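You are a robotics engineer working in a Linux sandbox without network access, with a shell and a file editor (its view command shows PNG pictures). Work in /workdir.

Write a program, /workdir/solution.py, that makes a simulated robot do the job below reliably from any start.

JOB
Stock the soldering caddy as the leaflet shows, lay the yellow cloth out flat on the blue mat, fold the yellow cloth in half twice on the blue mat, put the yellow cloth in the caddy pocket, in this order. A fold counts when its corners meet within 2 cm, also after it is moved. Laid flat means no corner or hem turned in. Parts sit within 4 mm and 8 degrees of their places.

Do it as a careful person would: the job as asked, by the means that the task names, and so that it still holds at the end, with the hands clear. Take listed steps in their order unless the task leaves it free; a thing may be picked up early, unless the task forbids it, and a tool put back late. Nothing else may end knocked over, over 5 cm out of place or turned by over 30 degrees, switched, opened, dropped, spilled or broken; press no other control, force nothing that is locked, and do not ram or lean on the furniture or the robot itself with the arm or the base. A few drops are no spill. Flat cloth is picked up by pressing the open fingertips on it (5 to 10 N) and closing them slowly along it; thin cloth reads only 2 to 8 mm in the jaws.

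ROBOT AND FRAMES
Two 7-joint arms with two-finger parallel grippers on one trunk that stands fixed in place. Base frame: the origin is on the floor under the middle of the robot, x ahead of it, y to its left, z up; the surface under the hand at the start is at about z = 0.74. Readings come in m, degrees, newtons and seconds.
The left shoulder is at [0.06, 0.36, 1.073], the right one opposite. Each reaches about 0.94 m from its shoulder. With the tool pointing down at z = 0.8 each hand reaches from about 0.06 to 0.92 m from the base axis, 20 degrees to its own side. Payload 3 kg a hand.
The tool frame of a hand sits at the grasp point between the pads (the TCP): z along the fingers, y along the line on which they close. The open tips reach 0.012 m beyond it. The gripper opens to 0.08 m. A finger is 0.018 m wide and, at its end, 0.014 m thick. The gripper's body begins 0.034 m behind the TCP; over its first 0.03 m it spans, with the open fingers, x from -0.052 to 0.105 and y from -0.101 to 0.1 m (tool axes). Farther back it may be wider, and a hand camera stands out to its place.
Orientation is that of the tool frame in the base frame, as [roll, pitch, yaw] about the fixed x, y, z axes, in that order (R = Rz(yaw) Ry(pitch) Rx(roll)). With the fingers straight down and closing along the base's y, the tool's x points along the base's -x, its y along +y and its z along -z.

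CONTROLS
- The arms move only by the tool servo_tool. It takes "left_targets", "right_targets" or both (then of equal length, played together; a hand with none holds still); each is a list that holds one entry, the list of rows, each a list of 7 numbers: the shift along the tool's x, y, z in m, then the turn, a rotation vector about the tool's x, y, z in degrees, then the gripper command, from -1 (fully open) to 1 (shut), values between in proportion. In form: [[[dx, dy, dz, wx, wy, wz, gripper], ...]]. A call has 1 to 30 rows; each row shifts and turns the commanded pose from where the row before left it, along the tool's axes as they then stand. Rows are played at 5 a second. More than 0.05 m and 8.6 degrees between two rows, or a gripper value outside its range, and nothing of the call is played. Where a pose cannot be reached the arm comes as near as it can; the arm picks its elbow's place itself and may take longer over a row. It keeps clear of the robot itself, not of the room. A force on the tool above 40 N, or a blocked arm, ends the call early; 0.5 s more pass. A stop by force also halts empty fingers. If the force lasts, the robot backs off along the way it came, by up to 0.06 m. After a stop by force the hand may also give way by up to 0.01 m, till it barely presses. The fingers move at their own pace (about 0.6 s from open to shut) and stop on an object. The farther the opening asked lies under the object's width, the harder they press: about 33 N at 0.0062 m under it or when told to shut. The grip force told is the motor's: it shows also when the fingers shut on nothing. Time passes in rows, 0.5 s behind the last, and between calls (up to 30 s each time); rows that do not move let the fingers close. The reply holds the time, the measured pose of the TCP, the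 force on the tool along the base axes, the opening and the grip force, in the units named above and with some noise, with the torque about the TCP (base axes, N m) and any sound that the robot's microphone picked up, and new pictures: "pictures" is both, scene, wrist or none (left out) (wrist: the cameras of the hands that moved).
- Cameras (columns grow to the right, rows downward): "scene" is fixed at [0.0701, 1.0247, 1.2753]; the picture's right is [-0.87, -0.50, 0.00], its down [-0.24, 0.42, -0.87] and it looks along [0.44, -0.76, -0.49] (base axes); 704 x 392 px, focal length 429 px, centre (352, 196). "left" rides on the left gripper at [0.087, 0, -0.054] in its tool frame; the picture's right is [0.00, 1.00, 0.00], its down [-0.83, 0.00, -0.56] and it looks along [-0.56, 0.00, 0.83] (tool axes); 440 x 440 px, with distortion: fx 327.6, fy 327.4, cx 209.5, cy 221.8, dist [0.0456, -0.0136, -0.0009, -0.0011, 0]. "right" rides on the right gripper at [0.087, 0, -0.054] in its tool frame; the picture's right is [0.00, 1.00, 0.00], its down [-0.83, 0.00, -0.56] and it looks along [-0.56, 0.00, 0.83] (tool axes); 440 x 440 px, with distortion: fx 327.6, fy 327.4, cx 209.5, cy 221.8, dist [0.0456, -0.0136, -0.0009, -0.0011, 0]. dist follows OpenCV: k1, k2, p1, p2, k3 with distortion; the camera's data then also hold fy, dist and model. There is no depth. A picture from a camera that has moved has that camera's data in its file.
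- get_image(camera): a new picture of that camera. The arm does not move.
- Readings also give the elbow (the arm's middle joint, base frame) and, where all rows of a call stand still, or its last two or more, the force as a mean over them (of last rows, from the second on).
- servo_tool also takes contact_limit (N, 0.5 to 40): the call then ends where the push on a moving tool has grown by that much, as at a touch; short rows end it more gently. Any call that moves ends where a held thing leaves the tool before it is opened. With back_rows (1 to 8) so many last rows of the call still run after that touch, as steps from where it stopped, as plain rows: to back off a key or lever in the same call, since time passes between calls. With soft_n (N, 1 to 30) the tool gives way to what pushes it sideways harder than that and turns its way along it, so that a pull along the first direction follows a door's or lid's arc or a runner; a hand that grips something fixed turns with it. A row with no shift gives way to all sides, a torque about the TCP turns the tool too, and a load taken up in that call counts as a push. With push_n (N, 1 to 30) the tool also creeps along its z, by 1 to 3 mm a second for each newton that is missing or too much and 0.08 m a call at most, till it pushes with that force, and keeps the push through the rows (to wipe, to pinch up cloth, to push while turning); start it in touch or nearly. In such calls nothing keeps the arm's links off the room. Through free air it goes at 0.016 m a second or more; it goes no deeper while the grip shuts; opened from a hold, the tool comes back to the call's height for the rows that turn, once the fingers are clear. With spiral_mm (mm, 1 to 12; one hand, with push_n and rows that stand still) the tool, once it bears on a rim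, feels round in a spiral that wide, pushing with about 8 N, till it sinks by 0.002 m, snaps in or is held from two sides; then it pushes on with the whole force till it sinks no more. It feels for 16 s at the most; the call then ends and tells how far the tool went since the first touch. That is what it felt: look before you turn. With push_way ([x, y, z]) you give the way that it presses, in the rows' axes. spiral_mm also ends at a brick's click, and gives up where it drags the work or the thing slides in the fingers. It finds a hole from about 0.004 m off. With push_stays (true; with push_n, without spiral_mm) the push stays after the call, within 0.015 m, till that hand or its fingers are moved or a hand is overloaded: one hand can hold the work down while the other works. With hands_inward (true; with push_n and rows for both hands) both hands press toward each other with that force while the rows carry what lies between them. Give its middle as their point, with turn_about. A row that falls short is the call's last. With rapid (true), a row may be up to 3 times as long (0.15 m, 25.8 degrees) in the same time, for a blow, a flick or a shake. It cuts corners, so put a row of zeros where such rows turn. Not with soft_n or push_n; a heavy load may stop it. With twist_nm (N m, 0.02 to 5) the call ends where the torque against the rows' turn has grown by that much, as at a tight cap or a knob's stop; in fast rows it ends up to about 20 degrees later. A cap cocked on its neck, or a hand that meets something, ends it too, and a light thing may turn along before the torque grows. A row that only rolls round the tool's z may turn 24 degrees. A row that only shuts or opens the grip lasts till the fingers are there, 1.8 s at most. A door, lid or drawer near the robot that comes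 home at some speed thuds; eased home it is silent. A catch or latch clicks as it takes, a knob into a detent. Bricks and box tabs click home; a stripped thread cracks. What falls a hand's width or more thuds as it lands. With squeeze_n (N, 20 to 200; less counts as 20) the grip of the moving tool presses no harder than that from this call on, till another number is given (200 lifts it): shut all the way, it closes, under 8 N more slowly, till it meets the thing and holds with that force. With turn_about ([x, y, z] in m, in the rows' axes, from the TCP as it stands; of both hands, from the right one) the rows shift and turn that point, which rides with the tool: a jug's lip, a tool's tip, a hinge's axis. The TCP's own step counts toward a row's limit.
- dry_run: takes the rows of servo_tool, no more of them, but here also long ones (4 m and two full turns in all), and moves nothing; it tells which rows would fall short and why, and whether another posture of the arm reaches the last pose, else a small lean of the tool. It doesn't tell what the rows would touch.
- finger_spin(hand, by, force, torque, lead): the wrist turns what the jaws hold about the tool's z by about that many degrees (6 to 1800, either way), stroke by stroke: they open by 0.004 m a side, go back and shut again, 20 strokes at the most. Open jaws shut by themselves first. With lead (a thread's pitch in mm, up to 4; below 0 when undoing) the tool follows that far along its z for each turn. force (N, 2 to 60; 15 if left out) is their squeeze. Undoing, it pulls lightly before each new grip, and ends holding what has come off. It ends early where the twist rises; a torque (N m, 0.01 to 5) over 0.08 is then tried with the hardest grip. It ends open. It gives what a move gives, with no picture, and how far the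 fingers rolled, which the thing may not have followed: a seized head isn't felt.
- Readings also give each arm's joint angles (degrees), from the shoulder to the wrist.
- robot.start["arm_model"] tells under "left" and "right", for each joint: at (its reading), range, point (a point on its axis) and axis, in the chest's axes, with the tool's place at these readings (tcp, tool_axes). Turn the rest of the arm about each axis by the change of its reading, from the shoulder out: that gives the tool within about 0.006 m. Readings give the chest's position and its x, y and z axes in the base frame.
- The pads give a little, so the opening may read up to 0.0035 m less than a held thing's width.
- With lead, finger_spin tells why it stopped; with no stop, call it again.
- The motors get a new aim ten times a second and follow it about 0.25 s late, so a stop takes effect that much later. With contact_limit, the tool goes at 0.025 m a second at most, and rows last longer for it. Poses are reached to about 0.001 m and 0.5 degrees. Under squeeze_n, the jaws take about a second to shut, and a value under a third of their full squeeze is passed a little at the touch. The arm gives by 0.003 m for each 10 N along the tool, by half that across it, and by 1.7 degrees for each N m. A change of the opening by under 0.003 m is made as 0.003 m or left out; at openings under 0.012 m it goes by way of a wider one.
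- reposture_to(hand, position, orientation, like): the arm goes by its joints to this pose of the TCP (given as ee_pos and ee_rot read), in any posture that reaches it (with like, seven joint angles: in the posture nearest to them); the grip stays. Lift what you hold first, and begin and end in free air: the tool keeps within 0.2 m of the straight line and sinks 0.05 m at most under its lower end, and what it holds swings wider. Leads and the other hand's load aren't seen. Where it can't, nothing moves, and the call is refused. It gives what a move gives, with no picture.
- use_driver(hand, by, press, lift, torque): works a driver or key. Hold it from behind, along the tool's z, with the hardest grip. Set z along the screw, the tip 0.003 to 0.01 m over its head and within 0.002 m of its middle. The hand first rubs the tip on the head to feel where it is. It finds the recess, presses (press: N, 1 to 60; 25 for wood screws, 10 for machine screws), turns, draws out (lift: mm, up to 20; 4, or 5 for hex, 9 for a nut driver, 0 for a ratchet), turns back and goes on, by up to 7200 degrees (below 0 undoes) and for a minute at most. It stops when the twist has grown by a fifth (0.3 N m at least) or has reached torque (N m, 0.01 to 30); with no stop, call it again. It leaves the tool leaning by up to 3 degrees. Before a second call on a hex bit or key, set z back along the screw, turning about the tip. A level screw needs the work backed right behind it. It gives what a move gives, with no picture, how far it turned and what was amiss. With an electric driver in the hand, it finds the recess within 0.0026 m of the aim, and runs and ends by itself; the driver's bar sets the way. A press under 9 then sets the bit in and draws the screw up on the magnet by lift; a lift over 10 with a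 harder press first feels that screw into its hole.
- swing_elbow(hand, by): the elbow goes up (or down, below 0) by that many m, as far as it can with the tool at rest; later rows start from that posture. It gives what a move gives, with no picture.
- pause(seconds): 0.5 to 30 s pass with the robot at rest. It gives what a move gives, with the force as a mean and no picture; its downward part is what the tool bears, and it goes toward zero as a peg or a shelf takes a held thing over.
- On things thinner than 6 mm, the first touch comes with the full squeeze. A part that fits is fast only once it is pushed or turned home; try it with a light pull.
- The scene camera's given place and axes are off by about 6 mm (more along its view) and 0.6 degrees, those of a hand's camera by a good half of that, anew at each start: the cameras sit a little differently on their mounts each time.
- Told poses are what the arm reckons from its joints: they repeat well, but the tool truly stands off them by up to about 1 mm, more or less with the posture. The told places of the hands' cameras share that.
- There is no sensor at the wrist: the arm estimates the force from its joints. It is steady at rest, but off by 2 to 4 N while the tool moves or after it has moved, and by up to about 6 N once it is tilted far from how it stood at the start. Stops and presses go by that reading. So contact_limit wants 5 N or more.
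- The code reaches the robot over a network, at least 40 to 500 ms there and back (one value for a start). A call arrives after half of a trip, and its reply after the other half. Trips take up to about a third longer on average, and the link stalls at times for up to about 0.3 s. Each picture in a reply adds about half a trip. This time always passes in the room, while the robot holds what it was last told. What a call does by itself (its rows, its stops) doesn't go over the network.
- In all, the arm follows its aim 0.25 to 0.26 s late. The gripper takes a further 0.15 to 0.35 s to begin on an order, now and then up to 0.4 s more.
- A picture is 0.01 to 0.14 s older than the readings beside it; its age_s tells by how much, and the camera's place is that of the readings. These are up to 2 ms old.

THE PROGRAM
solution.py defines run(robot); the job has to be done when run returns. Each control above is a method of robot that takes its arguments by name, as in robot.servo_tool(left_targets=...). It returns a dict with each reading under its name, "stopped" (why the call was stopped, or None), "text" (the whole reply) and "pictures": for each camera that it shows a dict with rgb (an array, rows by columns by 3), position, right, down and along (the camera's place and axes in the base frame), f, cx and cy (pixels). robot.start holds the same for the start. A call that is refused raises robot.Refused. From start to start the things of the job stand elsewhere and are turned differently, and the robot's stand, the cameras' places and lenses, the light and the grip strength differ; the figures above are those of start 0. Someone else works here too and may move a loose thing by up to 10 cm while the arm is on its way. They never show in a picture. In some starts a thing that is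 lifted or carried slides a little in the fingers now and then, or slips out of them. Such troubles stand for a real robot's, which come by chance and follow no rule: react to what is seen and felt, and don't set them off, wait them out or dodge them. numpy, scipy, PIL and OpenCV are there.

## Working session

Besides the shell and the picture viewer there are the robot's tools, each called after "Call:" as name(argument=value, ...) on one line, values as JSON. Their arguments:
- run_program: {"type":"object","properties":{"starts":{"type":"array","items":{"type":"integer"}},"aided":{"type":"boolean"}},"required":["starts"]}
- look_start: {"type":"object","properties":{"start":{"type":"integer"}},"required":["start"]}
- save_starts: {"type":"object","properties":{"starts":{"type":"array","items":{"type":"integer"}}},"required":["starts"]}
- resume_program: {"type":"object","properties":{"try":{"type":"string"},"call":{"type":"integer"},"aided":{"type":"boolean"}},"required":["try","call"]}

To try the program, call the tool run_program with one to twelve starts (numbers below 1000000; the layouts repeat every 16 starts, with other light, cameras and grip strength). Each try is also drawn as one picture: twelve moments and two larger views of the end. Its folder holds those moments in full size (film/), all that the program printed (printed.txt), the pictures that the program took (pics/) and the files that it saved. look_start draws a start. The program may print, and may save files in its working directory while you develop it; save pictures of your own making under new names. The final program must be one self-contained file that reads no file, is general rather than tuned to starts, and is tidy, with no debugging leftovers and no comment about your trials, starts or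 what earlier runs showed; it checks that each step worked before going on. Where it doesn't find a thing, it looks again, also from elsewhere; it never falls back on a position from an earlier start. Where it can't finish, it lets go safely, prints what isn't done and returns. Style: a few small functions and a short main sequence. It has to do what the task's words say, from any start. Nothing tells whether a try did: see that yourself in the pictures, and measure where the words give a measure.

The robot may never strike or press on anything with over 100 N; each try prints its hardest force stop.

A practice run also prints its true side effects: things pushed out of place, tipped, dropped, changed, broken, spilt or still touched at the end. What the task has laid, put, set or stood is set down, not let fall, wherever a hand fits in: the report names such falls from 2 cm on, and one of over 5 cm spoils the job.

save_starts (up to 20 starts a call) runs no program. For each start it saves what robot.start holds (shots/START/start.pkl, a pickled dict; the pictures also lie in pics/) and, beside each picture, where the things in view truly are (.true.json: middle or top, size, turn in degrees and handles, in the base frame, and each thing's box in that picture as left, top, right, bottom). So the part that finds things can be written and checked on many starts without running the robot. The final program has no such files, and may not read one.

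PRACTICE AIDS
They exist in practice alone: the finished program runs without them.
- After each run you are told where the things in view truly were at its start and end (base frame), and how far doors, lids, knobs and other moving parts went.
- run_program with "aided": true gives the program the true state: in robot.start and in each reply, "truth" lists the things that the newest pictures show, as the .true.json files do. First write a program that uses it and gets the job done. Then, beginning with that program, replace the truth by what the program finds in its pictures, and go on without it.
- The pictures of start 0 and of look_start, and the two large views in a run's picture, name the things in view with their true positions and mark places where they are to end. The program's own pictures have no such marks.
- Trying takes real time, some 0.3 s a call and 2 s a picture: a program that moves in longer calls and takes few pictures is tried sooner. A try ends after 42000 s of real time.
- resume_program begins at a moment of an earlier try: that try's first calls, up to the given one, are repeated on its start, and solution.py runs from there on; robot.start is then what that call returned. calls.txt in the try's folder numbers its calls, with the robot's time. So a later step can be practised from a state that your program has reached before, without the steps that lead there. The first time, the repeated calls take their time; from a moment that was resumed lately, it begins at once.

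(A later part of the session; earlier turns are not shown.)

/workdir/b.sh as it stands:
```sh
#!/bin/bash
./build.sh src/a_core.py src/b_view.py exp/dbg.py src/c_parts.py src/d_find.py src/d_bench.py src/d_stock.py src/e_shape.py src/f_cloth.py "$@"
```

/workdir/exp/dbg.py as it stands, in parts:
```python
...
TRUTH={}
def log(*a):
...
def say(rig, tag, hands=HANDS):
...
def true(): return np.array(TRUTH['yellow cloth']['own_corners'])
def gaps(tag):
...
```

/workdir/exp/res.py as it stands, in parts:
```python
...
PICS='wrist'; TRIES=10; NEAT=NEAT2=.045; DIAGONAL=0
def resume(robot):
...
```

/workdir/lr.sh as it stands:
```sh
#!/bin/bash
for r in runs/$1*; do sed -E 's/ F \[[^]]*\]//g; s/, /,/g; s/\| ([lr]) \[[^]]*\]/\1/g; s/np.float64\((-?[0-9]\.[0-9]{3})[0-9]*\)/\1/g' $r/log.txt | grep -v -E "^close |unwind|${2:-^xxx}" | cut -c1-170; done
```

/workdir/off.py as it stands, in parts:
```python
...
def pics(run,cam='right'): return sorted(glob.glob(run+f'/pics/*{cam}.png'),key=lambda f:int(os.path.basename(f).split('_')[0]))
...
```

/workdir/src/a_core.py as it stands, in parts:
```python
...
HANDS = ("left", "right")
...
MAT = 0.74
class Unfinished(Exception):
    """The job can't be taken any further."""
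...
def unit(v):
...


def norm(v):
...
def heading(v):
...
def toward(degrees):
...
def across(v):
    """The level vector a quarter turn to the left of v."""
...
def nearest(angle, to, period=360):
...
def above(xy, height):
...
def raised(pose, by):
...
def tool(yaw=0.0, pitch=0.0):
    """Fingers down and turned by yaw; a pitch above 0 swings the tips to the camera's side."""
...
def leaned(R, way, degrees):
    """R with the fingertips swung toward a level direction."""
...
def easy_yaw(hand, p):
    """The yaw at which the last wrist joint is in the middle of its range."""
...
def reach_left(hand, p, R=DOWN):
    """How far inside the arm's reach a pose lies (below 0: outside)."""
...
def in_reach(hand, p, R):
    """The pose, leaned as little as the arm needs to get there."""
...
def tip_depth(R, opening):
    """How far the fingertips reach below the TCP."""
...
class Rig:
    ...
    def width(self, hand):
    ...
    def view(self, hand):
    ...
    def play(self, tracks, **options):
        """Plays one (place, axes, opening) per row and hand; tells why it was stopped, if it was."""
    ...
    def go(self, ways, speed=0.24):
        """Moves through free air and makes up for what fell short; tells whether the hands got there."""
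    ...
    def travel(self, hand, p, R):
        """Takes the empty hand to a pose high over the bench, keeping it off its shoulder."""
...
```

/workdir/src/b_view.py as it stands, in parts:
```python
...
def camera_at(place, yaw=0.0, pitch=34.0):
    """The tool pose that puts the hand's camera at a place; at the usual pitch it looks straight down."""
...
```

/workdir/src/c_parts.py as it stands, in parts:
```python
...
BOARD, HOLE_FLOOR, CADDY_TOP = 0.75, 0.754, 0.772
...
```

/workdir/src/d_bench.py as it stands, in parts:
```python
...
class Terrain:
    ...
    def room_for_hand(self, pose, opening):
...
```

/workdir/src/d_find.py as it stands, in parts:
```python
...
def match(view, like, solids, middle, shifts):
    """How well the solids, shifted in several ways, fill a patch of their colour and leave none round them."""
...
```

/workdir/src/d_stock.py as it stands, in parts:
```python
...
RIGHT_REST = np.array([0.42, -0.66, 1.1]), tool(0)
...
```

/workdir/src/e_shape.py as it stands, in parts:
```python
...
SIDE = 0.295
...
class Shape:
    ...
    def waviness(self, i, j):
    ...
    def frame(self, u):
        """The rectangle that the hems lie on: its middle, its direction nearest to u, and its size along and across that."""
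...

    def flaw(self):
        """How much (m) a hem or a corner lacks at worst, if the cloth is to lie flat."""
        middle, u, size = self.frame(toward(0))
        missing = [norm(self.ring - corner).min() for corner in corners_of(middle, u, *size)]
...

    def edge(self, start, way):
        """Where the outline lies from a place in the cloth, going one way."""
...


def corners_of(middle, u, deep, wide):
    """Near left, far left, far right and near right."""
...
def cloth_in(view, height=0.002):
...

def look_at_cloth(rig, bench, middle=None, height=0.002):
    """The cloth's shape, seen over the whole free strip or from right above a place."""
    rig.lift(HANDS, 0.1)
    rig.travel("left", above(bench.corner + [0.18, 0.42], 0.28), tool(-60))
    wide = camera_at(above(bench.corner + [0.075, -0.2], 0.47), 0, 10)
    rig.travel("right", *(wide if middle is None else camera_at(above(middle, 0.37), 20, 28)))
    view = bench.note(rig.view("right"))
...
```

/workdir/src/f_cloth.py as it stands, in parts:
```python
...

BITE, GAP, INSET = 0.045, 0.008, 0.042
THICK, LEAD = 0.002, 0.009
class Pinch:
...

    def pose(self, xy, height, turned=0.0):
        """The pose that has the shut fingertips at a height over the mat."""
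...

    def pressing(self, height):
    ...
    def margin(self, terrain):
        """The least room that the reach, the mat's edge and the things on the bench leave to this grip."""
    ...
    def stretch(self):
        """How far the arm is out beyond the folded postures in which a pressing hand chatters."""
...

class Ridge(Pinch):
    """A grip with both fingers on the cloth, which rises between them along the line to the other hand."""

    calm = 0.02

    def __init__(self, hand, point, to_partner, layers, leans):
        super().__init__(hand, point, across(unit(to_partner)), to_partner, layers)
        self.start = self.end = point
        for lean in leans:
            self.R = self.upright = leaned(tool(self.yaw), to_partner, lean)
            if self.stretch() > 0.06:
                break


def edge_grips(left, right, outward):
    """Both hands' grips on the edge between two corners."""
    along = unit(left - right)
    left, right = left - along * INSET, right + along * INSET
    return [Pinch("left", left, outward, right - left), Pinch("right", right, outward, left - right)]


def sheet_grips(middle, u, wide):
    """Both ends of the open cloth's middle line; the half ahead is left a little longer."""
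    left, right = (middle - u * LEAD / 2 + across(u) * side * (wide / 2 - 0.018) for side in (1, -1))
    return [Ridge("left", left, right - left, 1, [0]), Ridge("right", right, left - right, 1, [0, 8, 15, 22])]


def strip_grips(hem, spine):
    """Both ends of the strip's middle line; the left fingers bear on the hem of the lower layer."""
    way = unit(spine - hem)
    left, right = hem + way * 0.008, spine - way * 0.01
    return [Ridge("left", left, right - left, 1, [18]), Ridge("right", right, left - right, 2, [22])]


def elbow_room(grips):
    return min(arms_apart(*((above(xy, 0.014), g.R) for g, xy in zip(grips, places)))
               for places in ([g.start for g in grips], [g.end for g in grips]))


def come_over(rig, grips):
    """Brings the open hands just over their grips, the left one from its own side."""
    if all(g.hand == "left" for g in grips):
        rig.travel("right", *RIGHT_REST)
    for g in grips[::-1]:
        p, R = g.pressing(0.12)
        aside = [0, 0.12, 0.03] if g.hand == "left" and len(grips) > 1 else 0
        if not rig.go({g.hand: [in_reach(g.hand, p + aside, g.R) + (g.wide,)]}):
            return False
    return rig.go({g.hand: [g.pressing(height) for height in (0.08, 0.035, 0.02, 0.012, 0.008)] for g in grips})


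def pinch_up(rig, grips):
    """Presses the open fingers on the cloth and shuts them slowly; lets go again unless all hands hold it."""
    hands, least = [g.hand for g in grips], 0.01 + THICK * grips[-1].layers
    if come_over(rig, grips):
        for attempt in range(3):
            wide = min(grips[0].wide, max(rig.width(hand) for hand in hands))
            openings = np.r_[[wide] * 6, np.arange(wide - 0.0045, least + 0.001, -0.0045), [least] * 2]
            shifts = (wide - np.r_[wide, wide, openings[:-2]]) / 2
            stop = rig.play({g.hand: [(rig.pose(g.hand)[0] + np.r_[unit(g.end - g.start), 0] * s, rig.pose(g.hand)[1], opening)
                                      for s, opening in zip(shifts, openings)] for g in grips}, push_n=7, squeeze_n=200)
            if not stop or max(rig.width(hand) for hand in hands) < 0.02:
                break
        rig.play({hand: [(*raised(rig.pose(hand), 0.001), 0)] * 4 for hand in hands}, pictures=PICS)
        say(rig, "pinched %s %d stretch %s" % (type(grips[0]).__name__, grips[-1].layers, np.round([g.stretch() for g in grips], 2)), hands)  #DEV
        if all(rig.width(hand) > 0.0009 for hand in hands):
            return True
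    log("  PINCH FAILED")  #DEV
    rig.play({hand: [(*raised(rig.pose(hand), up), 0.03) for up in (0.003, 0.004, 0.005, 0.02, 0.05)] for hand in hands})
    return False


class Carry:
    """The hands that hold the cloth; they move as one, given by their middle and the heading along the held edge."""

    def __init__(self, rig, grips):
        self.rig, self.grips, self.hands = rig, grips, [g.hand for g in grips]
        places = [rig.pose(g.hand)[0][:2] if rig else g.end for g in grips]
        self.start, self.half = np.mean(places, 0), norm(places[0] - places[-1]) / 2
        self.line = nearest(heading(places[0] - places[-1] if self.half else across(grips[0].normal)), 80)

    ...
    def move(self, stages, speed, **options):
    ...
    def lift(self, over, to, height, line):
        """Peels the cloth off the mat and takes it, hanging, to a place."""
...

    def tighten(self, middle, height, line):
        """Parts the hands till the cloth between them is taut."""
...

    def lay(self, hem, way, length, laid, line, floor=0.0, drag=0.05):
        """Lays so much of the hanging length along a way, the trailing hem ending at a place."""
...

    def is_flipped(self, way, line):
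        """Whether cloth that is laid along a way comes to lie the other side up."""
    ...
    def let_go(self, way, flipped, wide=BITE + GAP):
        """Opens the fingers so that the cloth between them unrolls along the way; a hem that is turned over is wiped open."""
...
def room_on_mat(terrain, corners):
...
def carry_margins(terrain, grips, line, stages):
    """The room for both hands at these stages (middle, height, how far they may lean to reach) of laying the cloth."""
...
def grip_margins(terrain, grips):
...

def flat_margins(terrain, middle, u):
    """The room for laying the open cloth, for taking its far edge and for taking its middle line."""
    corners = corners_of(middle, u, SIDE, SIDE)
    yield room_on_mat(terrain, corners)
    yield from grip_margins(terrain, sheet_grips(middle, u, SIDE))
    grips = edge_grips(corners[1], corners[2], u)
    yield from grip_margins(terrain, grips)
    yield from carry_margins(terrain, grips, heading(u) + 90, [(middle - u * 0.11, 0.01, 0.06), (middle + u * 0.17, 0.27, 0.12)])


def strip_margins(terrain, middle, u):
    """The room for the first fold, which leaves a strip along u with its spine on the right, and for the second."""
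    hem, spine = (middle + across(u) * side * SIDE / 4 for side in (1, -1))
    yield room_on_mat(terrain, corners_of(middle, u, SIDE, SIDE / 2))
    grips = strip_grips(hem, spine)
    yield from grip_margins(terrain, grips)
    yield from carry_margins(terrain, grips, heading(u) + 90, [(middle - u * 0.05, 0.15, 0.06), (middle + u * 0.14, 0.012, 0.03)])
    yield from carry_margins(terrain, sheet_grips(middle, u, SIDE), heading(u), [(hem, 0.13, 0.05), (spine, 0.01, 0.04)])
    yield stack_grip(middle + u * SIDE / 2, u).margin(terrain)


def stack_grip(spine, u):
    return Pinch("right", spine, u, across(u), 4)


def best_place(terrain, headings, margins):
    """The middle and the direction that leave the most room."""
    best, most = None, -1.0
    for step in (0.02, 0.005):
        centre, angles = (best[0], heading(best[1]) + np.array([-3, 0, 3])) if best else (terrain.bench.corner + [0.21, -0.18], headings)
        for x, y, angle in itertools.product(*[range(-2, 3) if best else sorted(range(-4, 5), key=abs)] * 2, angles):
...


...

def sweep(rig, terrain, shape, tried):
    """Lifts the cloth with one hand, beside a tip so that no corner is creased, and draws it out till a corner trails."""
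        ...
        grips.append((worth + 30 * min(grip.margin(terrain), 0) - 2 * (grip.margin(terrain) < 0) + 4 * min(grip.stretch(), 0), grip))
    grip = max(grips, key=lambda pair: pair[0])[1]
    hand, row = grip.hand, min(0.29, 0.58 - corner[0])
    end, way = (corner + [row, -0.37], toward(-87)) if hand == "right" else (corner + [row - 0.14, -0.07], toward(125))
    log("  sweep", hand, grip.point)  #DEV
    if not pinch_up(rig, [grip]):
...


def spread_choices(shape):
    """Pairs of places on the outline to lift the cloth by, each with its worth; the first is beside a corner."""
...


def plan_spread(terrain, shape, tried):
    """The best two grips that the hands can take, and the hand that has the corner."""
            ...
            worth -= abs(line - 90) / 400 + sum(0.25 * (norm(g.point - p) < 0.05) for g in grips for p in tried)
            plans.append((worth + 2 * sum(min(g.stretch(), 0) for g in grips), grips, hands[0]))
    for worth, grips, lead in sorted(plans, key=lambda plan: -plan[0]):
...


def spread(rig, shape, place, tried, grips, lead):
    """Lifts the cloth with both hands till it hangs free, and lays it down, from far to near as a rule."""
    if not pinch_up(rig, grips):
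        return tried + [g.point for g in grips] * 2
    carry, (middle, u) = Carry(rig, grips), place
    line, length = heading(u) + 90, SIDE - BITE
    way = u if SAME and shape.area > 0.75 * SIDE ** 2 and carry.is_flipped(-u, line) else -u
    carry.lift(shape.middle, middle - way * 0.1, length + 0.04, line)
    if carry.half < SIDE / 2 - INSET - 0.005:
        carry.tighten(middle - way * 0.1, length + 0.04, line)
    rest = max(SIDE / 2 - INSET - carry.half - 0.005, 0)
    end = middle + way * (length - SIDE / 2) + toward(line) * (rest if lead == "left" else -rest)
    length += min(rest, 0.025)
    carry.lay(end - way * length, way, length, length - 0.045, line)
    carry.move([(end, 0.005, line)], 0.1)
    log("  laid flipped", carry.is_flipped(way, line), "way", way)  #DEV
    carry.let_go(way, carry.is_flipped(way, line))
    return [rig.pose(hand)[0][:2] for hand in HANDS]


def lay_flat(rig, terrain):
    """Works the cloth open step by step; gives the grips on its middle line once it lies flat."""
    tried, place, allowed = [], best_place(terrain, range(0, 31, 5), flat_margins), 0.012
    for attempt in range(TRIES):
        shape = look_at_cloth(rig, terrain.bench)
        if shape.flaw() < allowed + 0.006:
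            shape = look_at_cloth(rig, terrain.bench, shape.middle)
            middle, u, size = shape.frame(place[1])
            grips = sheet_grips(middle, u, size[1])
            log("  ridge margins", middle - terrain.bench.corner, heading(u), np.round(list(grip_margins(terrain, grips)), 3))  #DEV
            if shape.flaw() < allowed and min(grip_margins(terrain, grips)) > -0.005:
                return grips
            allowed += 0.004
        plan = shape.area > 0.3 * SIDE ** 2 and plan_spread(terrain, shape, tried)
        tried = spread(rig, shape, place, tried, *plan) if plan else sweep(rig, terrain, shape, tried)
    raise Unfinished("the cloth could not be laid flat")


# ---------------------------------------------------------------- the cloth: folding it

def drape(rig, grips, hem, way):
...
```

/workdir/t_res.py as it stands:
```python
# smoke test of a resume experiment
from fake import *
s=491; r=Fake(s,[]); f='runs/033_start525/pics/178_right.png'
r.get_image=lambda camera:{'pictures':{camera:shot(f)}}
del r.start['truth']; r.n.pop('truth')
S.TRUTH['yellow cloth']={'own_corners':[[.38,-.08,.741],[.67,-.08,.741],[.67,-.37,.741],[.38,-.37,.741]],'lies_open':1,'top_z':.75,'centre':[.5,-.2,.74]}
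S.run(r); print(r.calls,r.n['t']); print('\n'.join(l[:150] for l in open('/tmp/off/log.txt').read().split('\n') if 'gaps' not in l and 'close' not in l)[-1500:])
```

View /workdir/v/m.png

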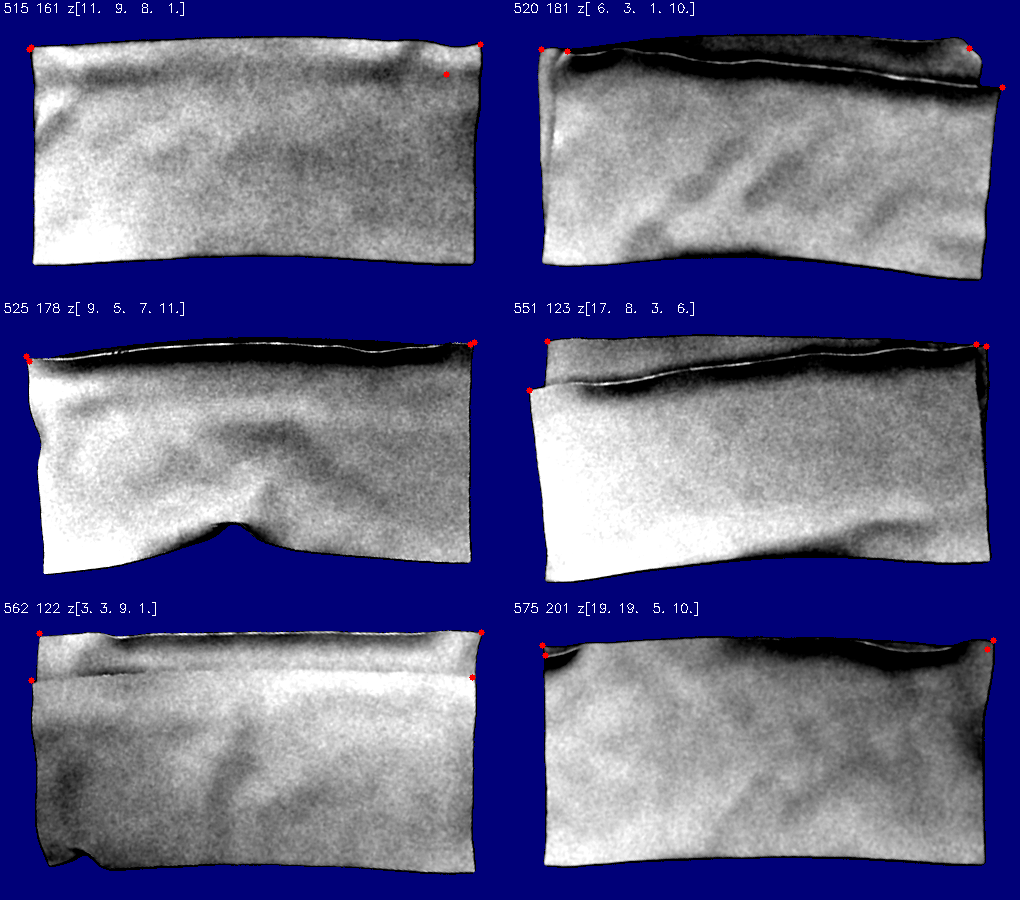

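```bash
cd /workdir
cp src/f_cloth.py src/f_cloth_033.py; cp src/e_shape.py src/e_shape_033.py
python3 - <<'E'
s=open('src/e_shape.py').read()
a=s.index('    def flaw(self):'); b=s.index('    def edge(self')
s=s[:a]+'''    def corners(self, u):
        """Where the hems near each corner would meet, in the order of corners_of."""
        middle, u, size = self.frame(u)
        axes, found = np.c_[u, across(u)], []
        for corner in (corners_of(middle, u, *size) - middle) @ axes:
            inside = (corner - (self.ring - middle) @ axes) * np.sign(corner)
            hems = [inside[(abs(inside[:, 1 - k] - 0.04) < 0.027) & (inside[:, k] < 0.03), k] for k in (0, 1)]
            found.append(middle + axes @ (corner - np.sign(corner) * [np.percentile(np.r_[hem, 0.03], 30) for hem in hems]))
        return np.array(found)

    def missing(self, corners):
        return np.array([norm(self.ring - corner).min() for corner in corners])

    def flaw(self):
        """How much (m) a hem or a corner lacks at worst, if the cloth is to lie flat."""
        middle, u, size = self.frame(toward(0))
        missing = self.missing(corners_of(middle, u, *size))
        dent = (size / 2 - abs((self.ring - middle) @ np.c_[u, across(u)])).min(1).max()
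        log("  flat?", round(self.area / SIDE ** 2, 3), size, np.round(missing, 3), dent)  #DEV
        return max(*missing, *abs(size - SIDE), 0.75 * dent, (1 - self.area / SIDE ** 2) * 0.22)

    def mismatch(self, u, deep, wide):
        """By how much (m) layers stand out at worst, if the cloth is to be folded to this size; a lack counts for less."""
        corners = self.corners(u)
        excess = norm(corners - np.roll(corners, -1, 0)) - [deep, wide, deep, wide]
        log("  folded?", (excess * 1000).round(1), "missing", (self.missing(corners) * 1000).round(), round(self.area / deep / wide, 3))  #DEV
        return max(excess.max(), -excess.min() / 3, self.missing(corners).max() / 3, (1 - self.area / deep / wide) / 25)

    def is_folded(self):
        return self.area < 0.6 * SIDE ** 2 and self.area > 0.85 * np.prod(cv2.minAreaRect(np.float32(self.ring))[1])

'''+s[b:]
s=s.replace('''    """The cloth's shape, seen over the whole free strip or from right above a place."""
    rig.lift(HANDS, 0.1)
    rig.travel("left", above(bench.corner + [0.18, 0.42], 0.28), tool(-60))
''','''    """The cloth's shape, seen over the whole free strip or from right above a place."""
    rig.lift(HANDS, 0.1)
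    park(rig, bench, "left")
''').replace('''def look_at_cloth(''','''def park(rig, bench, hand):
    rig.travel(hand, *(RIGHT_REST if hand == "right" else (above(bench.corner + [0.18, 0.42], 0.28), tool(-60))))


def look_at_cloth(''')
open('src/e_shape.py','w').write(s)

s=open('src/f_cloth.py').read()
def cut(a,b,new):
    global s
    i=s.index(a); j=s.index(b,i) if b else len(s); s=s[:i]+new+s[j:]
cut('BITE, GAP, INSET','    def pose(self, xy','''BITE, GAP, INSET = 0.045, 0.008, 0.016
THICK, RIDGE = 0.002, 0.044


class Pinch:
    """A grip on the cloth's edge: one finger on the mat outside it, the other on the cloth."""

    def __init__(self, hand, point, normal, to_partner, layers=1, lean=None, bite=BITE):
        self.hand, self.point, self.normal, self.layers = hand, point, normal, layers
        self.bite, self.wide, self.calm = bite, bite + GAP, -0.2 if layers == 1 else 0.0
        self.inward = across(normal) * np.sign(across(normal) @ to_partner)
        self.yaw = heading(self.inward)
        if lean is None:
            lean = np.interp(norm(to_partner), [0.13, 0.22], [14 if hand == "left" else 22, 0])
        self.upright = leaned(tool(self.yaw), self.inward, lean)
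        self.R = leaned(self.upright, -normal, 0.4 + 1.6 * layers)
        self.start, self.end = point - normal * (bite - GAP) / 2, point - normal * (bite - 0.006)

''')
cut('class Ridge','def elbow_room','''class Ridge(Pinch):
    """A grip with both fingers on the cloth, which rises between them along the line to the other hand."""

    def __init__(self, hand, point, to_partner, layers, leans):
        super().__init__(hand, point, across(unit(to_partner)), to_partner, layers)
        self.start = self.end = point
        self.wide, self.calm = RIDGE, 0.02
        for lean in leans:
            self.R = self.upright = leaned(tool(self.yaw), to_partner, lean)
            if self.stretch() > 0.06:
                break


class HemRidge(Ridge):
    """The left hand's ridge at the hems of two layers: it lands nearly upright, and then tips onto the lower one."""

    def __init__(self, hem, to_partner):
        super().__init__("left", hem, to_partner, 2, [6])
        self.upright = leaned(self.R, to_partner, 16)


def edge_grips(left, right, outward, leans=(None, None), **options):
    """Both hands' grips on the edge between two corners."""
    along = unit(left - right)
    left, right = left - along * INSET, right + along * INSET
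    return [Pinch("left", left, outward, right - left, lean=leans[0], **options),
            Pinch("right", right, outward, left - right, lean=leans[1], **options)]


def sheet_grips(corners):
    """Both ends of the open cloth's middle line."""
    left, right = corners[:2].mean(0), corners[2:].mean(0)
    way = unit(right - left)
    return [Ridge("left", left + way * 0.018, way, 1, [0]), Ridge("right", right - way * 0.018, -way, 1, [0, 8, 15, 22])]


def strip_grips(hem, spine):
    """Both ends of the strip's middle line."""
    way = unit(spine - hem)
    return [HemRidge(hem, way), Ridge("right", spine - way * 0.012, -way, 2, [24])]


def stack_grips(corners):
    """Both ends of the folded cloth's near edge."""
    return edge_grips(corners[0], corners[3], across(unit(corners[0] - corners[3])), (5, 24), layers=4, bite=0.037)


''')
cut('def come_over','class Carry','''def come_over(rig, grips):
    """Brings the open hands just over their grips, the left one from its own side."""
    if all(g.hand == "left" for g in grips):
        rig.travel("right", *RIGHT_REST)
    for g in grips[::-1]:
        p, R = g.pressing(0.12)
        aside = [0, 0.12, 0.03] if g.hand == "left" and len(grips) > 1 else 0
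        if not rig.go({g.hand: [in_reach(g.hand, p + aside, g.R) + (g.wide,)]}):
            return False
    return rig.go({g.hand: [g.pressing(height) for height in (0.08, 0.035, 0.02, 0.012, 0.008)] for g in grips})


def bare_lower_hem(rig, grip):
    """Presses both hands down, slides the top layer back with the left one and tips it onto the hem below."""
    for shift, tip in ((0, 0), (0.013, 0), (0, 16)):
        (p, R), steps = rig.pose("left"), np.clip(np.arange(8) / 5, 0, 1)
        axes = [leaned(R, grip.inward, tip * s) for s in steps]
        track = [(p + (R - S)[:, 2] * 0.012 + np.r_[grip.inward * shift * s, 0], S, grip.wide) for s, S in zip(steps, axes)]
        rig.play({"left": track, "right": [(*rig.pose("right"), grip.wide)] * 8}, push_n=7, squeeze_n=200)


def gather(rig, grips):
    """Presses the open fingers on the cloth and shuts them slowly."""
    hands, least = [g.hand for g in grips], 0.01 + THICK * grips[-1].layers
    for attempt in range(3):
        wide = min(grips[0].wide, max(rig.width(hand) for hand in hands))
        openings = np.r_[[wide] * 6, np.arange(wide - 0.0045, least + 0.001, -0.0045), [least] * 2]
        shifts = (wide - np.r_[wide, wide, openings[:-2]]) / 2
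        stop = rig.play({g.hand: [(rig.pose(g.hand)[0] + np.r_[unit(g.end - g.start), 0] * s, rig.pose(g.hand)[1], opening)
                                  for s, opening in zip(shifts, openings)] for g in grips}, push_n=7, squeeze_n=200)
        if not stop or max(rig.width(hand) for hand in hands) < 0.02:
            break
    rig.play({hand: [(*raised(rig.pose(hand), 0.001), 0)] * 4 for hand in hands}, pictures=PICS)


def pinch_up(rig, grips):
    """Takes the cloth by these grips; lets go again unless all hands hold it."""
    hands = [g.hand for g in grips]
    if come_over(rig, grips):
        if isinstance(grips[0], HemRidge):
            bare_lower_hem(rig, grips[0])
        gather(rig, grips)
        say(rig, "pinched %s %d stretch %s" % (type(grips[0]).__name__, grips[-1].layers, np.round([g.stretch() for g in grips], 2)), hands)  #DEV
        if all(rig.width(hand) > 0.0009 for hand in hands):
            return True
    log("  PINCH FAILED")  #DEV
    rig.play({hand: [(*raised(rig.pose(hand), up), 0.03) for up in (0.003, 0.004, 0.005, 0.02, 0.05)] for hand in hands})
    return False


''')
cut('    def tighten','    def lay(','''    def tighten(self, middle, height, line, most):
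        """Parts the hands, each by so much at the most, till the cloth between them is taut."""
        track, before = [], self.half
        for self.half in np.arange(before, min(before + most, 0.175) + 0.003, 0.0025):
            track.append([pose + (0,) for pose in self.poses(middle, height, line)])
        stop = self.rig.play(dict(zip(HANDS, zip(*track))), contact_limit=6)
        self.half = norm(self.rig.pose("left")[0] - self.rig.pose("right")[0]) / 2 - 0.003 * bool(stop)
        say(self.rig, "tightened %.3f to %.3f" % (2 * before, 2 * self.half))  #DEV

''')
cut('def flat_margins','def best_place','''def flat_margins(terrain, middle, u):
    """The room for laying the open cloth, for taking its far edge and for taking its middle line."""
    corners = corners_of(middle, u, SIDE, SIDE)
    yield room_on_mat(terrain, corners)
    yield from grip_margins(terrain, sheet_grips(corners))
    grips = edge_grips(corners[1], corners[2], u)
    yield from grip_margins(terrain, grips)
    yield from carry_margins(terrain, grips, heading(u) + 90, [(middle - u * 0.11, 0.01, 0.06), (middle + u * 0.17, 0.27, 0.12)])


def strip_margins(terrain, middle, u):
    """The room for laying the cloth as a strip along u with its spine on the right, and for taking that up."""
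    hem, spine = (middle + across(u) * side * SIDE / 4 for side in (1, -1))
    yield room_on_mat(terrain, corners_of(middle, u, SIDE, SIDE / 2))
    yield from grip_margins(terrain, strip_grips(hem, spine))
    grips = sheet_grips(corners_of(middle, u, SIDE, SIDE))
    yield from carry_margins(terrain, grips, heading(u), [(hem, 0.13, 0.05), (spine, 0.01, 0.04)])


def stack_margins(terrain, middle, u):
    """The room for laying the cloth folded twice, from far to near, and for taking it up again."""
    corners = corners_of(middle, u, SIDE / 2, SIDE / 2)
    yield room_on_mat(terrain, corners)
    yield from grip_margins(terrain, stack_grips(corners))
    grips = strip_grips(corners[:2].mean(0) - across(u) * 0.013, corners[2:].mean(0))
    yield from carry_margins(terrain, grips, heading(u) + 90, [(middle + u * 0.13, 0.14, 0.08), (middle - u * 0.06, 0.012, 0.03)])


''')
s=s.replace('def best_place(terrain, headings, margins):','def best_place(terrain, headings, margins, ahead=0.21):').replace('terrain.bench.corner + [0.21, -0.18], headings','terrain.bench.corner + [ahead, -0.18], headings')
cut('def sweep','    grip = max(grips','''def tip_grips(shape, top_only):
    """One-hand grips at the outline's tips, by the edge or on the top layer, each with its tip."""
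    for i, hand, side in itertools.product(shape.tips or [0], HANDS, (1, -1)):
        out = shape.line(i - 15, i + 15)[1]
        if top_only:
            yield i, Ridge(hand, shape[i] - out * 0.045, out * side, 2, [0])
        else:
            yield i, Pinch(hand, shape[i] - out * 0.004, out, across(out) * side)


def sweep(rig, terrain, shape, tried, top_only):
    """Lifts the cloth by a tip with one hand and draws it out, so that a corner of it trails."""
    grips, corner = [], terrain.bench.corner
    for i, grip in tip_grips(shape, top_only):
        worth = shape.corner(i)[1] + 8 * norm(shape[i] - shape.middle) - sum(norm(shape[i] - p) < 0.06 for p in tried)
        worth += 0.2 * (grip.hand == "right") - abs(nearest(grip.yaw - easy_yaw(grip.hand, above(shape[i], 0)), 0)) / 1000
        grips.append((worth + 30 * min(grip.margin(terrain), 0) - 2 * (grip.margin(terrain) < 0) + 6 * min(grip.stretch(), 0), grip))
''')
s=s.replace('log("  sweep", hand, grip.point)','log("  sweep", hand, grip.point, top_only)')
cut('def spread_choices','def plan_spread','''def beside(shape, tip, side):
    """The place on the outline next to a tip at which to grip it, and the outward normal there."""
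    point, normal = shape.line(tip + 2 * side, tip + 14 * side)
    return point + across(normal) * side * (INSET - 0.016), normal


def spread_choices(shape):
    """Pairs of places on the outline to lift the cloth by, each with its worth; the first is at a corner."""
    looks = {i: shape.corner(i)[1] for i in shape.tips}
    for i, s, k in itertools.product(shape.tips, (-1, 1), range(60, 200)):
        j = i + k * s
        length, other = norm(shape[j] - shape[i]), looks.get(j % len(shape.ring))
        if other is not None and -0.06 < length - SIDE < 0.02:
            worth = looks[i] + other + (0.2 + looks[i] * other) * np.exp(-((length - SIDE + 0.005) / 0.02) ** 2)
            yield worth - 8 * shape.waviness(i, j), beside(shape, i, s), beside(shape, j, -s)
        elif k % 4 == 0 and 0.14 < length < 0.28 and shape.waviness(j - 14, j + 14) < 0.008:
            worth = 1.5 * looks[i] - 2 * abs(length - 0.22) - 10 * shape.waviness(j - 14, j + 14)
            yield worth - 5 * shape.waviness(i, j), beside(shape, i, s), shape.line(j - 9, j + 9)


''')
s=s.replace('plans.append((worth + 2 * sum(','plans.append((worth + 4 * sum(')
cut('def spread(rig',None,'''def spread(rig, shape, place, tried, grips, lead):
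    """Lifts the cloth with both hands till it hangs free, and lays it down from far to near."""
    if not pinch_up(rig, grips):
        return tried + [g.point for g in grips] * 2
    carry, (middle, u) = Carry(rig, grips), place
    line, length = heading(u) + 90, SIDE - BITE
    carry.lift(shape.middle, middle + u * 0.1, length + 0.04, line)
    carry.tighten(middle + u * 0.1, length + 0.04, line, 0.07)
    rest = max(SIDE / 2 - INSET - carry.half - 0.015, 0)
    end = middle - u * (length - SIDE / 2) + toward(line) * (rest if lead == "left" else -rest)
    length += min(rest, 0.025)
    carry.lay(end + u * length, -u, length, length - 0.045, line)
    carry.move([(end, 0.005, line)], 0.1)
    log("  laid flipped", carry.is_flipped(-u, line))  #DEV
    carry.let_go(-u, carry.is_flipped(-u, line))
    return [rig.pose(hand)[0][:2] for hand in HANDS]


def wipe(rig, terrain, hand, corner, out, length):
    """Strokes a corner outward with shut fingertips, just clear of the mat."""
    stages = [(length, 0.13), (length, 0.03), (length, 0.012), (length, 0.0035), (0.005, 0.0035), (0, 0.0035), (0, 0.012), (0, 0.13)]
    strokes = []
    for yaw in heading(out) + np.arange(0, 360, 45):
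        axes = [in_reach(hand, above(corner - out * back, 0.014), tool(yaw))[1] for back, _ in stages]
        poses = [(above(corner - out * back, height + tip_depth(R, 0)), R, 0) for (back, height), R in zip(stages, axes)]
        room = min(min(terrain.room_for_hand(pose[:2], 0), reach_left(hand, *pose[:2]) + 0.01, 0.015) for pose in poses[3:6])
        strokes.append((room - abs(nearest(yaw - easy_yaw(hand, poses[0][0]), 0)) / 20000, poses))
    room, poses = max(strokes, key=lambda stroke: stroke[0])
    log("  wipe", hand, corner, length, room)  #DEV
    if room > 0 and rig.go({hand: poses[:2]}):
        rig.move({hand: poses[2:-1]}, 0.06)
    rig.lift([hand], 0.14)


def wipe_corners(rig, terrain, shape, u):
    middle, u, size = shape.frame(u)
    corners = corners_of(middle, u, *size)
    for hand, ends in (("right", corners[2:]), ("left", corners[:2])):
        for corner, missing in zip(ends, shape.missing(ends)):
            wipe(rig, terrain, hand, corner, unit(corner - middle), 2 * missing + 0.04)
        park(rig, terrain.bench, hand)


def lay_flat(rig, terrain, place):
    """Works the cloth open step by step; gives its corners once it lies flat where it can be folded."""
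    tried, areas, allowed = [], [], 0.01
    for attempt in range(TRIES):
        shape = look_at_cloth(rig, terrain.bench)
        if shape.flaw() < 0.032:
            wipe_corners(rig, terrain, shape, place[1])
            shape = look_at_cloth(rig, terrain.bench, shape.middle)
            corners = shape.corners(place[1])
            log("  ridge margins", np.round(list(grip_margins(terrain, sheet_grips(corners))), 3))  #DEV
            if shape.flaw() < allowed and min(grip_margins(terrain, sheet_grips(corners))) > -0.005:
                return corners
            allowed += 0.002
        areas.append(shape.area / SIDE ** 2)
        stuck = len(areas) > 2 and max(areas[-2:]) < min(areas[-3] + 0.03, 0.8)
        plan = areas[-1] > 0.3 and not stuck and not shape.is_folded() and plan_spread(terrain, shape, tried)
        if plan:
            tried = spread(rig, shape, place, tried, *plan)
        else:
            tried, areas = sweep(rig, terrain, shape, tried, shape.is_folded()), []
    raise Unfinished("the cloth could not be laid flat")


# ---------------------------------------------------------------- the cloth: folding it

def drape(rig, grips, hem, way):
    """Lifts the cloth by a ridge till its halves hang together, and lays them down along a way."""
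    carry, length, line = Carry(rig, grips), (SIDE - grips[0].wide) / 2, nearest(heading(way) + 90, 80, 180)
    carry.lift(carry.start, hem - way * 0.06, length + 0.02, line)
    carry.tighten(hem - way * 0.06, length + 0.02, line, 0.06 * carry.half)
    gaps("hanging")  #DEV
    carry.lay(hem - way * 0.01, way, length, length - 0.04, line, 0, 0.04)
    carry.move([(hem + way * (length + 0.002), 0.004 * grips[-1].layers + 0.004, line)], 0.08, pictures=PICS)
    carry.let_go(way, False, 0.045)


def fold_once(rig, terrain, corners, place):
    """Folds the flat cloth into a strip; gives the strip's shape if the layers match."""
    grips, (middle, u) = sheet_grips(corners), place
    aimed(grips)  #DEV
    if pinch_up(rig, grips):
        drape(rig, grips, middle + across(u) * SIDE / 4, -across(u))
        shape = look_at_cloth(rig, terrain.bench, middle, 0.003)
        gaps("ONCE")  #DEV
        if shape.mismatch(u, SIDE, SIDE / 2) < 0.006:
            return shape


def fold_again(rig, terrain, strip, along, place):
    """Folds the strip into a square; gives the square's corners if the layers match."""
    corners, (middle, u) = strip.corners(along), place
    way = -across(unit(corners[1] - corners[0]))
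    inside = corners[:2].mean(0) + way * SIDE / 4
    grips = strip_grips(strip.edge(inside, -way), strip.edge(inside, way))
    log("  strip margins", np.round(list(grip_margins(terrain, grips)), 3))  #DEV
    aimed(grips)  #DEV
    if pinch_up(rig, grips):
        drape(rig, grips, middle + u * SIDE / 4, -u)
        shape = look_at_cloth(rig, terrain.bench, middle, 0.005)
        gaps("TWICE")  #DEV
        if shape.mismatch(u, SIDE / 2, SIDE / 2) < 0.009:
            return shape.corners(u)


def fold_twice(rig, terrain):
    """Lays the cloth flat and folds it, over again where a fold is not neat; gives its corners."""
    flat = best_place(terrain, range(0, 31, 5), flat_margins)
    strip = best_place(terrain, range(30, 61, 5), strip_margins)
    stack = best_place(terrain, range(0, 41, 10), stack_margins, 0.29)
    for attempt in range(ROUNDS):
        shape = fold_once(rig, terrain, lay_flat(rig, terrain, flat), strip)
        corners = shape and fold_again(rig, terrain, shape, strip[1], stack)
        if corners is not None:
            return corners
    raise Unfinished("the cloth could not be folded neatly")


def into_pocket(rig, terrain, corners):
    """Lifts the folded cloth by its spine and lays it into the pocket from far to near."""
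    grips, way = stack_grips(corners), toward(180)
    log("  stack margins", np.round(list(grip_margins(terrain, grips)), 3))  #DEV
    if not pinch_up(rig, grips):
        return
    gaps("stack")  #DEV
    carry, length, floor = Carry(rig, grips), SIDE / 2 - grips[0].bite, HOLE_FLOOR - MAT
    hem = terrain.bench.pocket - way * SIDE / 4 - [0, 0.01]
    carry.lift(corners.mean(0), hem - way * 0.01, length + 0.07, 90)
    gaps("carried")  #DEV
    carry.lay(hem + way * 0.015, way, length, length - 0.05, 90, floor, 0.025)
    carry.move([(hem + way * length, floor + 0.012, 90)], 0.08, pictures=PICS)
    log("  pocket room", np.array([terrain.room_for_hand(rig.pose(g.hand), 0.03) for g in grips]))  #DEV
    gaps("down")  #DEV
    carry.let_go(way, False, 0.036)
''')
open('src/f_cloth.py','w').write(s)
E
cat >> exp/dbg.py <<'E'
def aimed(grips):
    if 'yellow cloth' not in TRUTH: return
    c=true()[:,:2]; v=unit(grips[0].point-grips[1].point); u=-across(v); q=(c-grips[0].point)@np.c_[u,v]; o=np.argsort(-q[:,1])
    log('AIM off',np.round([-1000*q[o[:2],0].mean(),-1000*q[o[2:],0].mean()],1),'len',np.round(1000*abs(q[o[::2],0]-q[o[1::2],0])),'z',((true()[o,2]-MAT)*1000).round(),'w',grips[0].wide,'open',TRUTH['yellow cloth']['lies_open'])
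E
cat > exp/r7.py <<'E'
MINE=525
def run(robot):
    rig,bench,terrain=resume(robot)
    shape=cloth_in(rig.view('right'),.003); log(shape.mismatch(toward(55),SIDE,SIDE/2))
    place=best_place(terrain, range(0, 41, 10), stack_margins, 0.29)
    corners=fold_again(rig,terrain,shape,toward(55),place)
    if corners is None: corners=cloth_in(rig.view('right'),.005).corners(place[1])
    into_pocket(rig,terrain,corners)
    rig.lift(HANDS,.16); park(rig,bench,'left')
    rig.travel('right',*in_reach('right',*camera_at(above(bench.pocket-[0,.06],.36),70,22))); rig.view('right'); gaps('POCKET'); log(bench.pocket); say(rig,'END')
E
./b.sh exp/res.py exp/r7.py; python3 t_res.py; cat t_place.py
```

```text
1763 solution.py
28 74.4
resumed 0 525 /workdir 0.0
  folded? [0.2, -1.2, -7.0, 1.4] missing [8.0, 1.0, 1.0, 3.0] 0.942
0.0026
  place [0.25, -0.14] 40.0 [0.025, 0.246, 0.112, 0.016, 0.09, 0.042, 0.213, 0.144, 0.073, 0.077, 0.02, 0.17, 0.231, 0.073, 0.04, 0.05]
  strip margins [0.197, 0.069, -0.003, 0.079, 0.054]
AIM off [24.5, -125.3] len [248.0, 248.0] z [1.0, 1.0, 1.0, 1.0] w 0.044 open 1
pinched HemRidge 2 stretch [0.22 0.09] t 22.2 real 1 | l [0.4513, -0.2394, 0.7651] F [0.0, 0.0, 0.0] w 0.002 | r [0.5459, -0.2964, 0.7676] F [0.0, 0.0
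tightened 0.110 to 0.121 t 27.6 real 1 | l [0.6635, -0.0878, 0.9] F [0.0, 0.0, 0.0] w 0.002 | r [0.741, -0.1801, 0.9001] F [0.0, 0.0, 0.0] w 0.002
  folded? [146.0, -2.0, 138.9, 0.9] missing [8.0, 1.0, 1.0, 3.0] 1.864
  stack margins [0.311, 0.046, -0.052, 0.016, 0.037]
pinched Pinch 4 stretch [0.31 0.05] t 57.9 real 1 | l [0.3981, -0.3479, 0.774] F [0.0, 0.0, 0.0] w 0.002 | r [0.4996, -0.4047, 0.7758] F [0.0, 0.0, 0.
  pocket room [0.014000000432133675, 0.02500000037252903]
[0.5348, 0.0411]
END t 74.4 real 1 | l [0.5298, 0.3401, 1.02] F [0.0, 0.0, 0.0] w 0.08 | r [0.5555, 0.0379, 1.0173] F [0.0, 0.0, 0.0] w 0.08

from off import *
import time
S.log=lambda *a: print(a[1].round(3),round(a[2]),(a[3]*1000).round().astype(int).tolist())
ims=[]
for run in sorted(glob.glob('runs/024_*')):
    s=int(run.split('start')[1]); T=start_truth(s); bc=T['caddy board']['centre']; c=(np.array([bc[0],bc[1]+.035,.772]),np.eye(3))
    f=[f for f in pics(run)[1:] if (v:=view(f)).at[2]>1.15 and v.R[2,2]<-.85][0]; v=wview(f)
    b=S.Bench(c,S.leaflet_parts(),[v]); b.grey=np.array([90.,90,90]); b.note(v)
    for p in b.parts: p.pose=b.seat(p,90)
    t=time.time(); ter=S.Terrain(b,b.solids()); print(s%16,b.corner,'%.1f'%(time.time()-t))
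    a=S.best_place(ter,range(0,31,5),S.flat_margins); d=S.best_place(ter,range(30,61,5),S.strip_margins); print('%.1f'%(time.time()-t))
    im=cv2.applyColorMap(np.uint8(np.clip((b.heights(b.solids())-.74)*2500,0,255)),cv2.COLORMAP_JET)
    for cs in (S.corners_of(*a,S.SIDE,S.SIDE),S.corners_of(*d,S.SIDE,S.SIDE/2)): cv2.polylines(im,[np.int32(b.cells(cs)[:,::-1])],True,(255,255,255))
    ims.append(im[::-1,::-1][20:340,230:])
grid(ims,3)
```

Call:
resume_program(try="033_start525", call=142, aided=true)

```text
start 525: the program ran to its end; ended at 480 s after 35 calls; force stops 0; side effects: none; picture: runs/037_start525/film.png
truly, at the start (base frame, m): cleaner bottle middle [0.745, 0.403, 0.76], turned 88.0 degrees; flux bottle middle [0.685, 0.239, 0.78], turned 94.0 degrees; solder paste jar middle [0.537, 0.326, 0.772], turned -156.0 degrees; solder tube middle [0.42, 0.435, 0.779], turned 99.0 degrees; tip tinner pot middle [0.505, 0.386, 0.767], turned -90.0 degrees; solder mask bottle middle [0.614, 0.414, 0.786], turned 162.0 degrees; swab box middle [0.432, 0.38, 0.788], turned -47.0 degrees; braid box middle [0.441, 0.32, 0.776], turned -90.0 degrees; yellow cloth middle [0.567, -0.191, 0.759], its own corners [[0.673, -0.179, 0.741], [0.602, -0.247, 0.741], [0.518, -0.182, 0.741], [0.623, -0.124, 0.755]], 27% lying open; blue mat top [0.745, 0.095, 0.74], turned 90.0 degrees; caddy pocket top [0.535, 0.041, 0.754], turned -90.0 degrees; soldering caddy middle [0.535, 0.104, 0.761], turned -90.0 degrees; caddy board middle [0.535, 0.17, 0.75], turned -90.0 degrees; caddy leaflet middle [0.871, 0.167, 0.873], turned -91.0 degrees
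truly, at the end (base frame, m): cleaner bottle middle [0.745, 0.403, 0.76], turned 88.0 degrees; flux bottle middle [0.685, 0.239, 0.78], turned 94.0 degrees; solder paste jar middle [0.537, 0.326, 0.772], turned -156.0 degrees; solder tube middle [0.42, 0.435, 0.779], turned 99.0 degrees; tip tinner pot middle [0.505, 0.386, 0.767], turned -90.0 degrees; solder mask bottle middle [0.614, 0.414, 0.786], turned 162.0 degrees; swab box middle [0.432, 0.38, 0.788], turned -47.0 degrees; braid box middle [0.441, 0.32, 0.776], turned -90.0 degrees; yellow cloth middle [0.546, 0.031, 0.759], its own corners [[0.606, 0.09, 0.755], [0.616, 0.097, 0.755], [0.625, 0.1, 0.761], [0.613, 0.103, 0.765]], 26% lying open; blue mat top [0.745, 0.095, 0.74], turned 90.0 degrees; caddy pocket top [0.535, 0.041, 0.754], turned -90.0 degrees; soldering caddy middle [0.535, 0.104, 0.761], turned -90.0 degrees; caddy board middle [0.535, 0.17, 0.75], turned -90.0 degrees; caddy leaflet middle [0.871, 0.167, 0.873], turned -91.0 degrees
```

```bash
cd /workdir; ./lr.sh 037 | cut -c1-200
```

```text
resumed 525 525 /workdir/runs/037_start525 381.1
START gaps [4,5,292,293,293,293] xy [[377,-366],[380,-367],[524,-113],[524,-112]] z [9,5,7,11] top 28 open 0.48
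  folded? [0.3,-1.0,-6.3,1.7] missing [8.0,1.0,1.0,4.0] 0.943
0.0026
  place [0.25,-0.14] 40.0 [0.025,0.246,0.112,0.016,0.09,0.025,0.213,0.144,0.073,0.043,0.021,0.17,0.231,0.073,0.04,0.032]
  strip margins [0.198,0.07,-0.003,0.079,0.043]
AIM off [-146.2,146.5] len [1.0,1.0] z [11.0,7.0,9.0,5.0] w 0.044 open 0.48
  STOP 405.4 stopped in row 14 (left hand): the held thing left the tool; the commanded pose is now the measured one
pinched HemRidge 2 stretch [0.22 0.09] t 411.9 real 190 l w 0.0045 r w 0.0022
tightened 0.104 to 0.113 t 418.1 real 233 l w 0.0042 r w 0.002
hanging gaps [4,19,21,38,55,57] xy [[657,-95],[659,-93],[667,-76],[694,-55]] z [15,12,14,30] top 161 open 0.1
TWICE gaps [8,11,15,17,18,19] xy [[612,-131],[620,-124],[614,-117],[616,-122]] z [4,1,13,19] top 21 open 0.26
  folded? [4.9,0.1,3.0,-1.7] missing [4.0,5.0,5.0,4.0] 1.006
  stack margins [0.25,0.12,0.012,0.085,0.014]
  SHORT 445.5 {'left': [-0.0,0.003,-0.001,0.372,0.101,-0.137]}
pinched Pinch 4 stretch [0.25 0.12] t 455.8 real 381 l w 0.0036 r w 0.0036
stack gaps [12,13,14,18,19,21] xy [[613,-130],[623,-121],[616,-114],[606,-119]] z [1,1,11,14] top 24 open 0.24
carried gaps [13,16,28,40,54,62] xy [[608,91],[618,99],[634,100],[662,99]] z [46,45,48,76] top 195 open 0.08
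  pocket room [0.024399999529123306,0.03099999949336052]
down gaps [11,12,12,14,17,22] xy [[605,92],[614,99],[623,102],[610,105]] z [15,15,22,25] top 46 open 0.24
POCKET gaps [11,12,12,13,18,22] xy [[606,90],[616,97],[625,100],[613,103]] z [15,15,21,25] top 39 open 0.26
[0.5348,0.0411]
END t 479.4 real 518 l w 0.0798 r w 0.0801
```

```bash
cd /workdir; ls runs/037_start525/pics | grep png | tail -32 | tr '\n' ' '; cat pk.py; tail -36 runs/037_start525/calls.txt | cut -c1-110
```

```text
180_right.png 181_right.png 182_right.png 191_left.png 191_right.png 192_left.png 192_right.png 194_left.png 194_right.png 195_left.png 195_right.png 196_left.png 196_right.png 201_right.png 208_left.png 208_right.png 209_left.png 209_right.png 210_left.png 210_right.png 211_left.png 211_right.png 212_left.png 212_right.png 219_right.png #!/usr/bin/env python3
# pk.py RUN cols scale name name ... (e.g. 125_right -> 125r)
import sys,glob,cv2,numpy as np
run=sorted(glob.glob('runs/'+sys.argv[1]+'*'))[0]; cols=int(sys.argv[2]); sc=float(sys.argv[3]); ims=[]
for n in sys.argv[4:]:
    im=cv2.imread('%s/pics/%03d_%s.png'%(run,int(n[:-1]),{'l':'left','r':'right'}[n[-1]]))[::-1,::-1]
    im=cv2.resize(im,None,fx=sc,fy=sc,interpolation=cv2.INTER_AREA if sc<1 else cv2.INTER_CUBIC); cv2.putText(im,n,(3,im.shape[0]-5),0,.45,(0,255,255),1); ims.append(im)
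while len(ims)%cols: ims.append(ims[0]*0)
cv2.imwrite('v/m.png',np.vstack([np.hstack(ims[i:i+cols]) for i in range(0,len(ims),cols)]))
142 381.1 s get_image
143 381.6 s get_image
144 382.4 s get_image
145 387.7 s servo_tool
146 390.8 s servo_tool
147 393.1 s servo_tool
148 395.5 s servo_tool
149 397.9 s servo_tool
150 400.2 s servo_tool
151 405.4 s servo_tool
152 411.9 s servo_tool
153 416.5 s servo_tool
154 418.1 s servo_tool
155 420.7 s servo_tool
156 422.4 s servo_tool
157 425.8 s servo_tool
158 427.2 s servo_tool
159 431.8 s servo_tool
160 436.3 s servo_tool
161 436.6 s get_image
162 441.8 s servo_tool
163 445.5 s servo_tool
164 447.2 s servo_tool
165 449.4 s servo_tool
166 453.6 s servo_tool
167 455.8 s servo_tool
168 460.7 s servo_tool
169 463.3 s servo_tool
170 464.8 s servo_tool
171 468.0 s servo_tool
172 469.6 s servo_tool
173 472.3 s servo_tool
174 474.9 s reposture_to
175 477.4 s servo_tool
176 479.4 s reposture_to
177 479.7 s get_image
```

```bash
cd /workdir; ./pk.py 037 5 0.55 191l 191r 192l 192r 201r 208l 208r 210l 211r 219r
```

```text
(no output)
```

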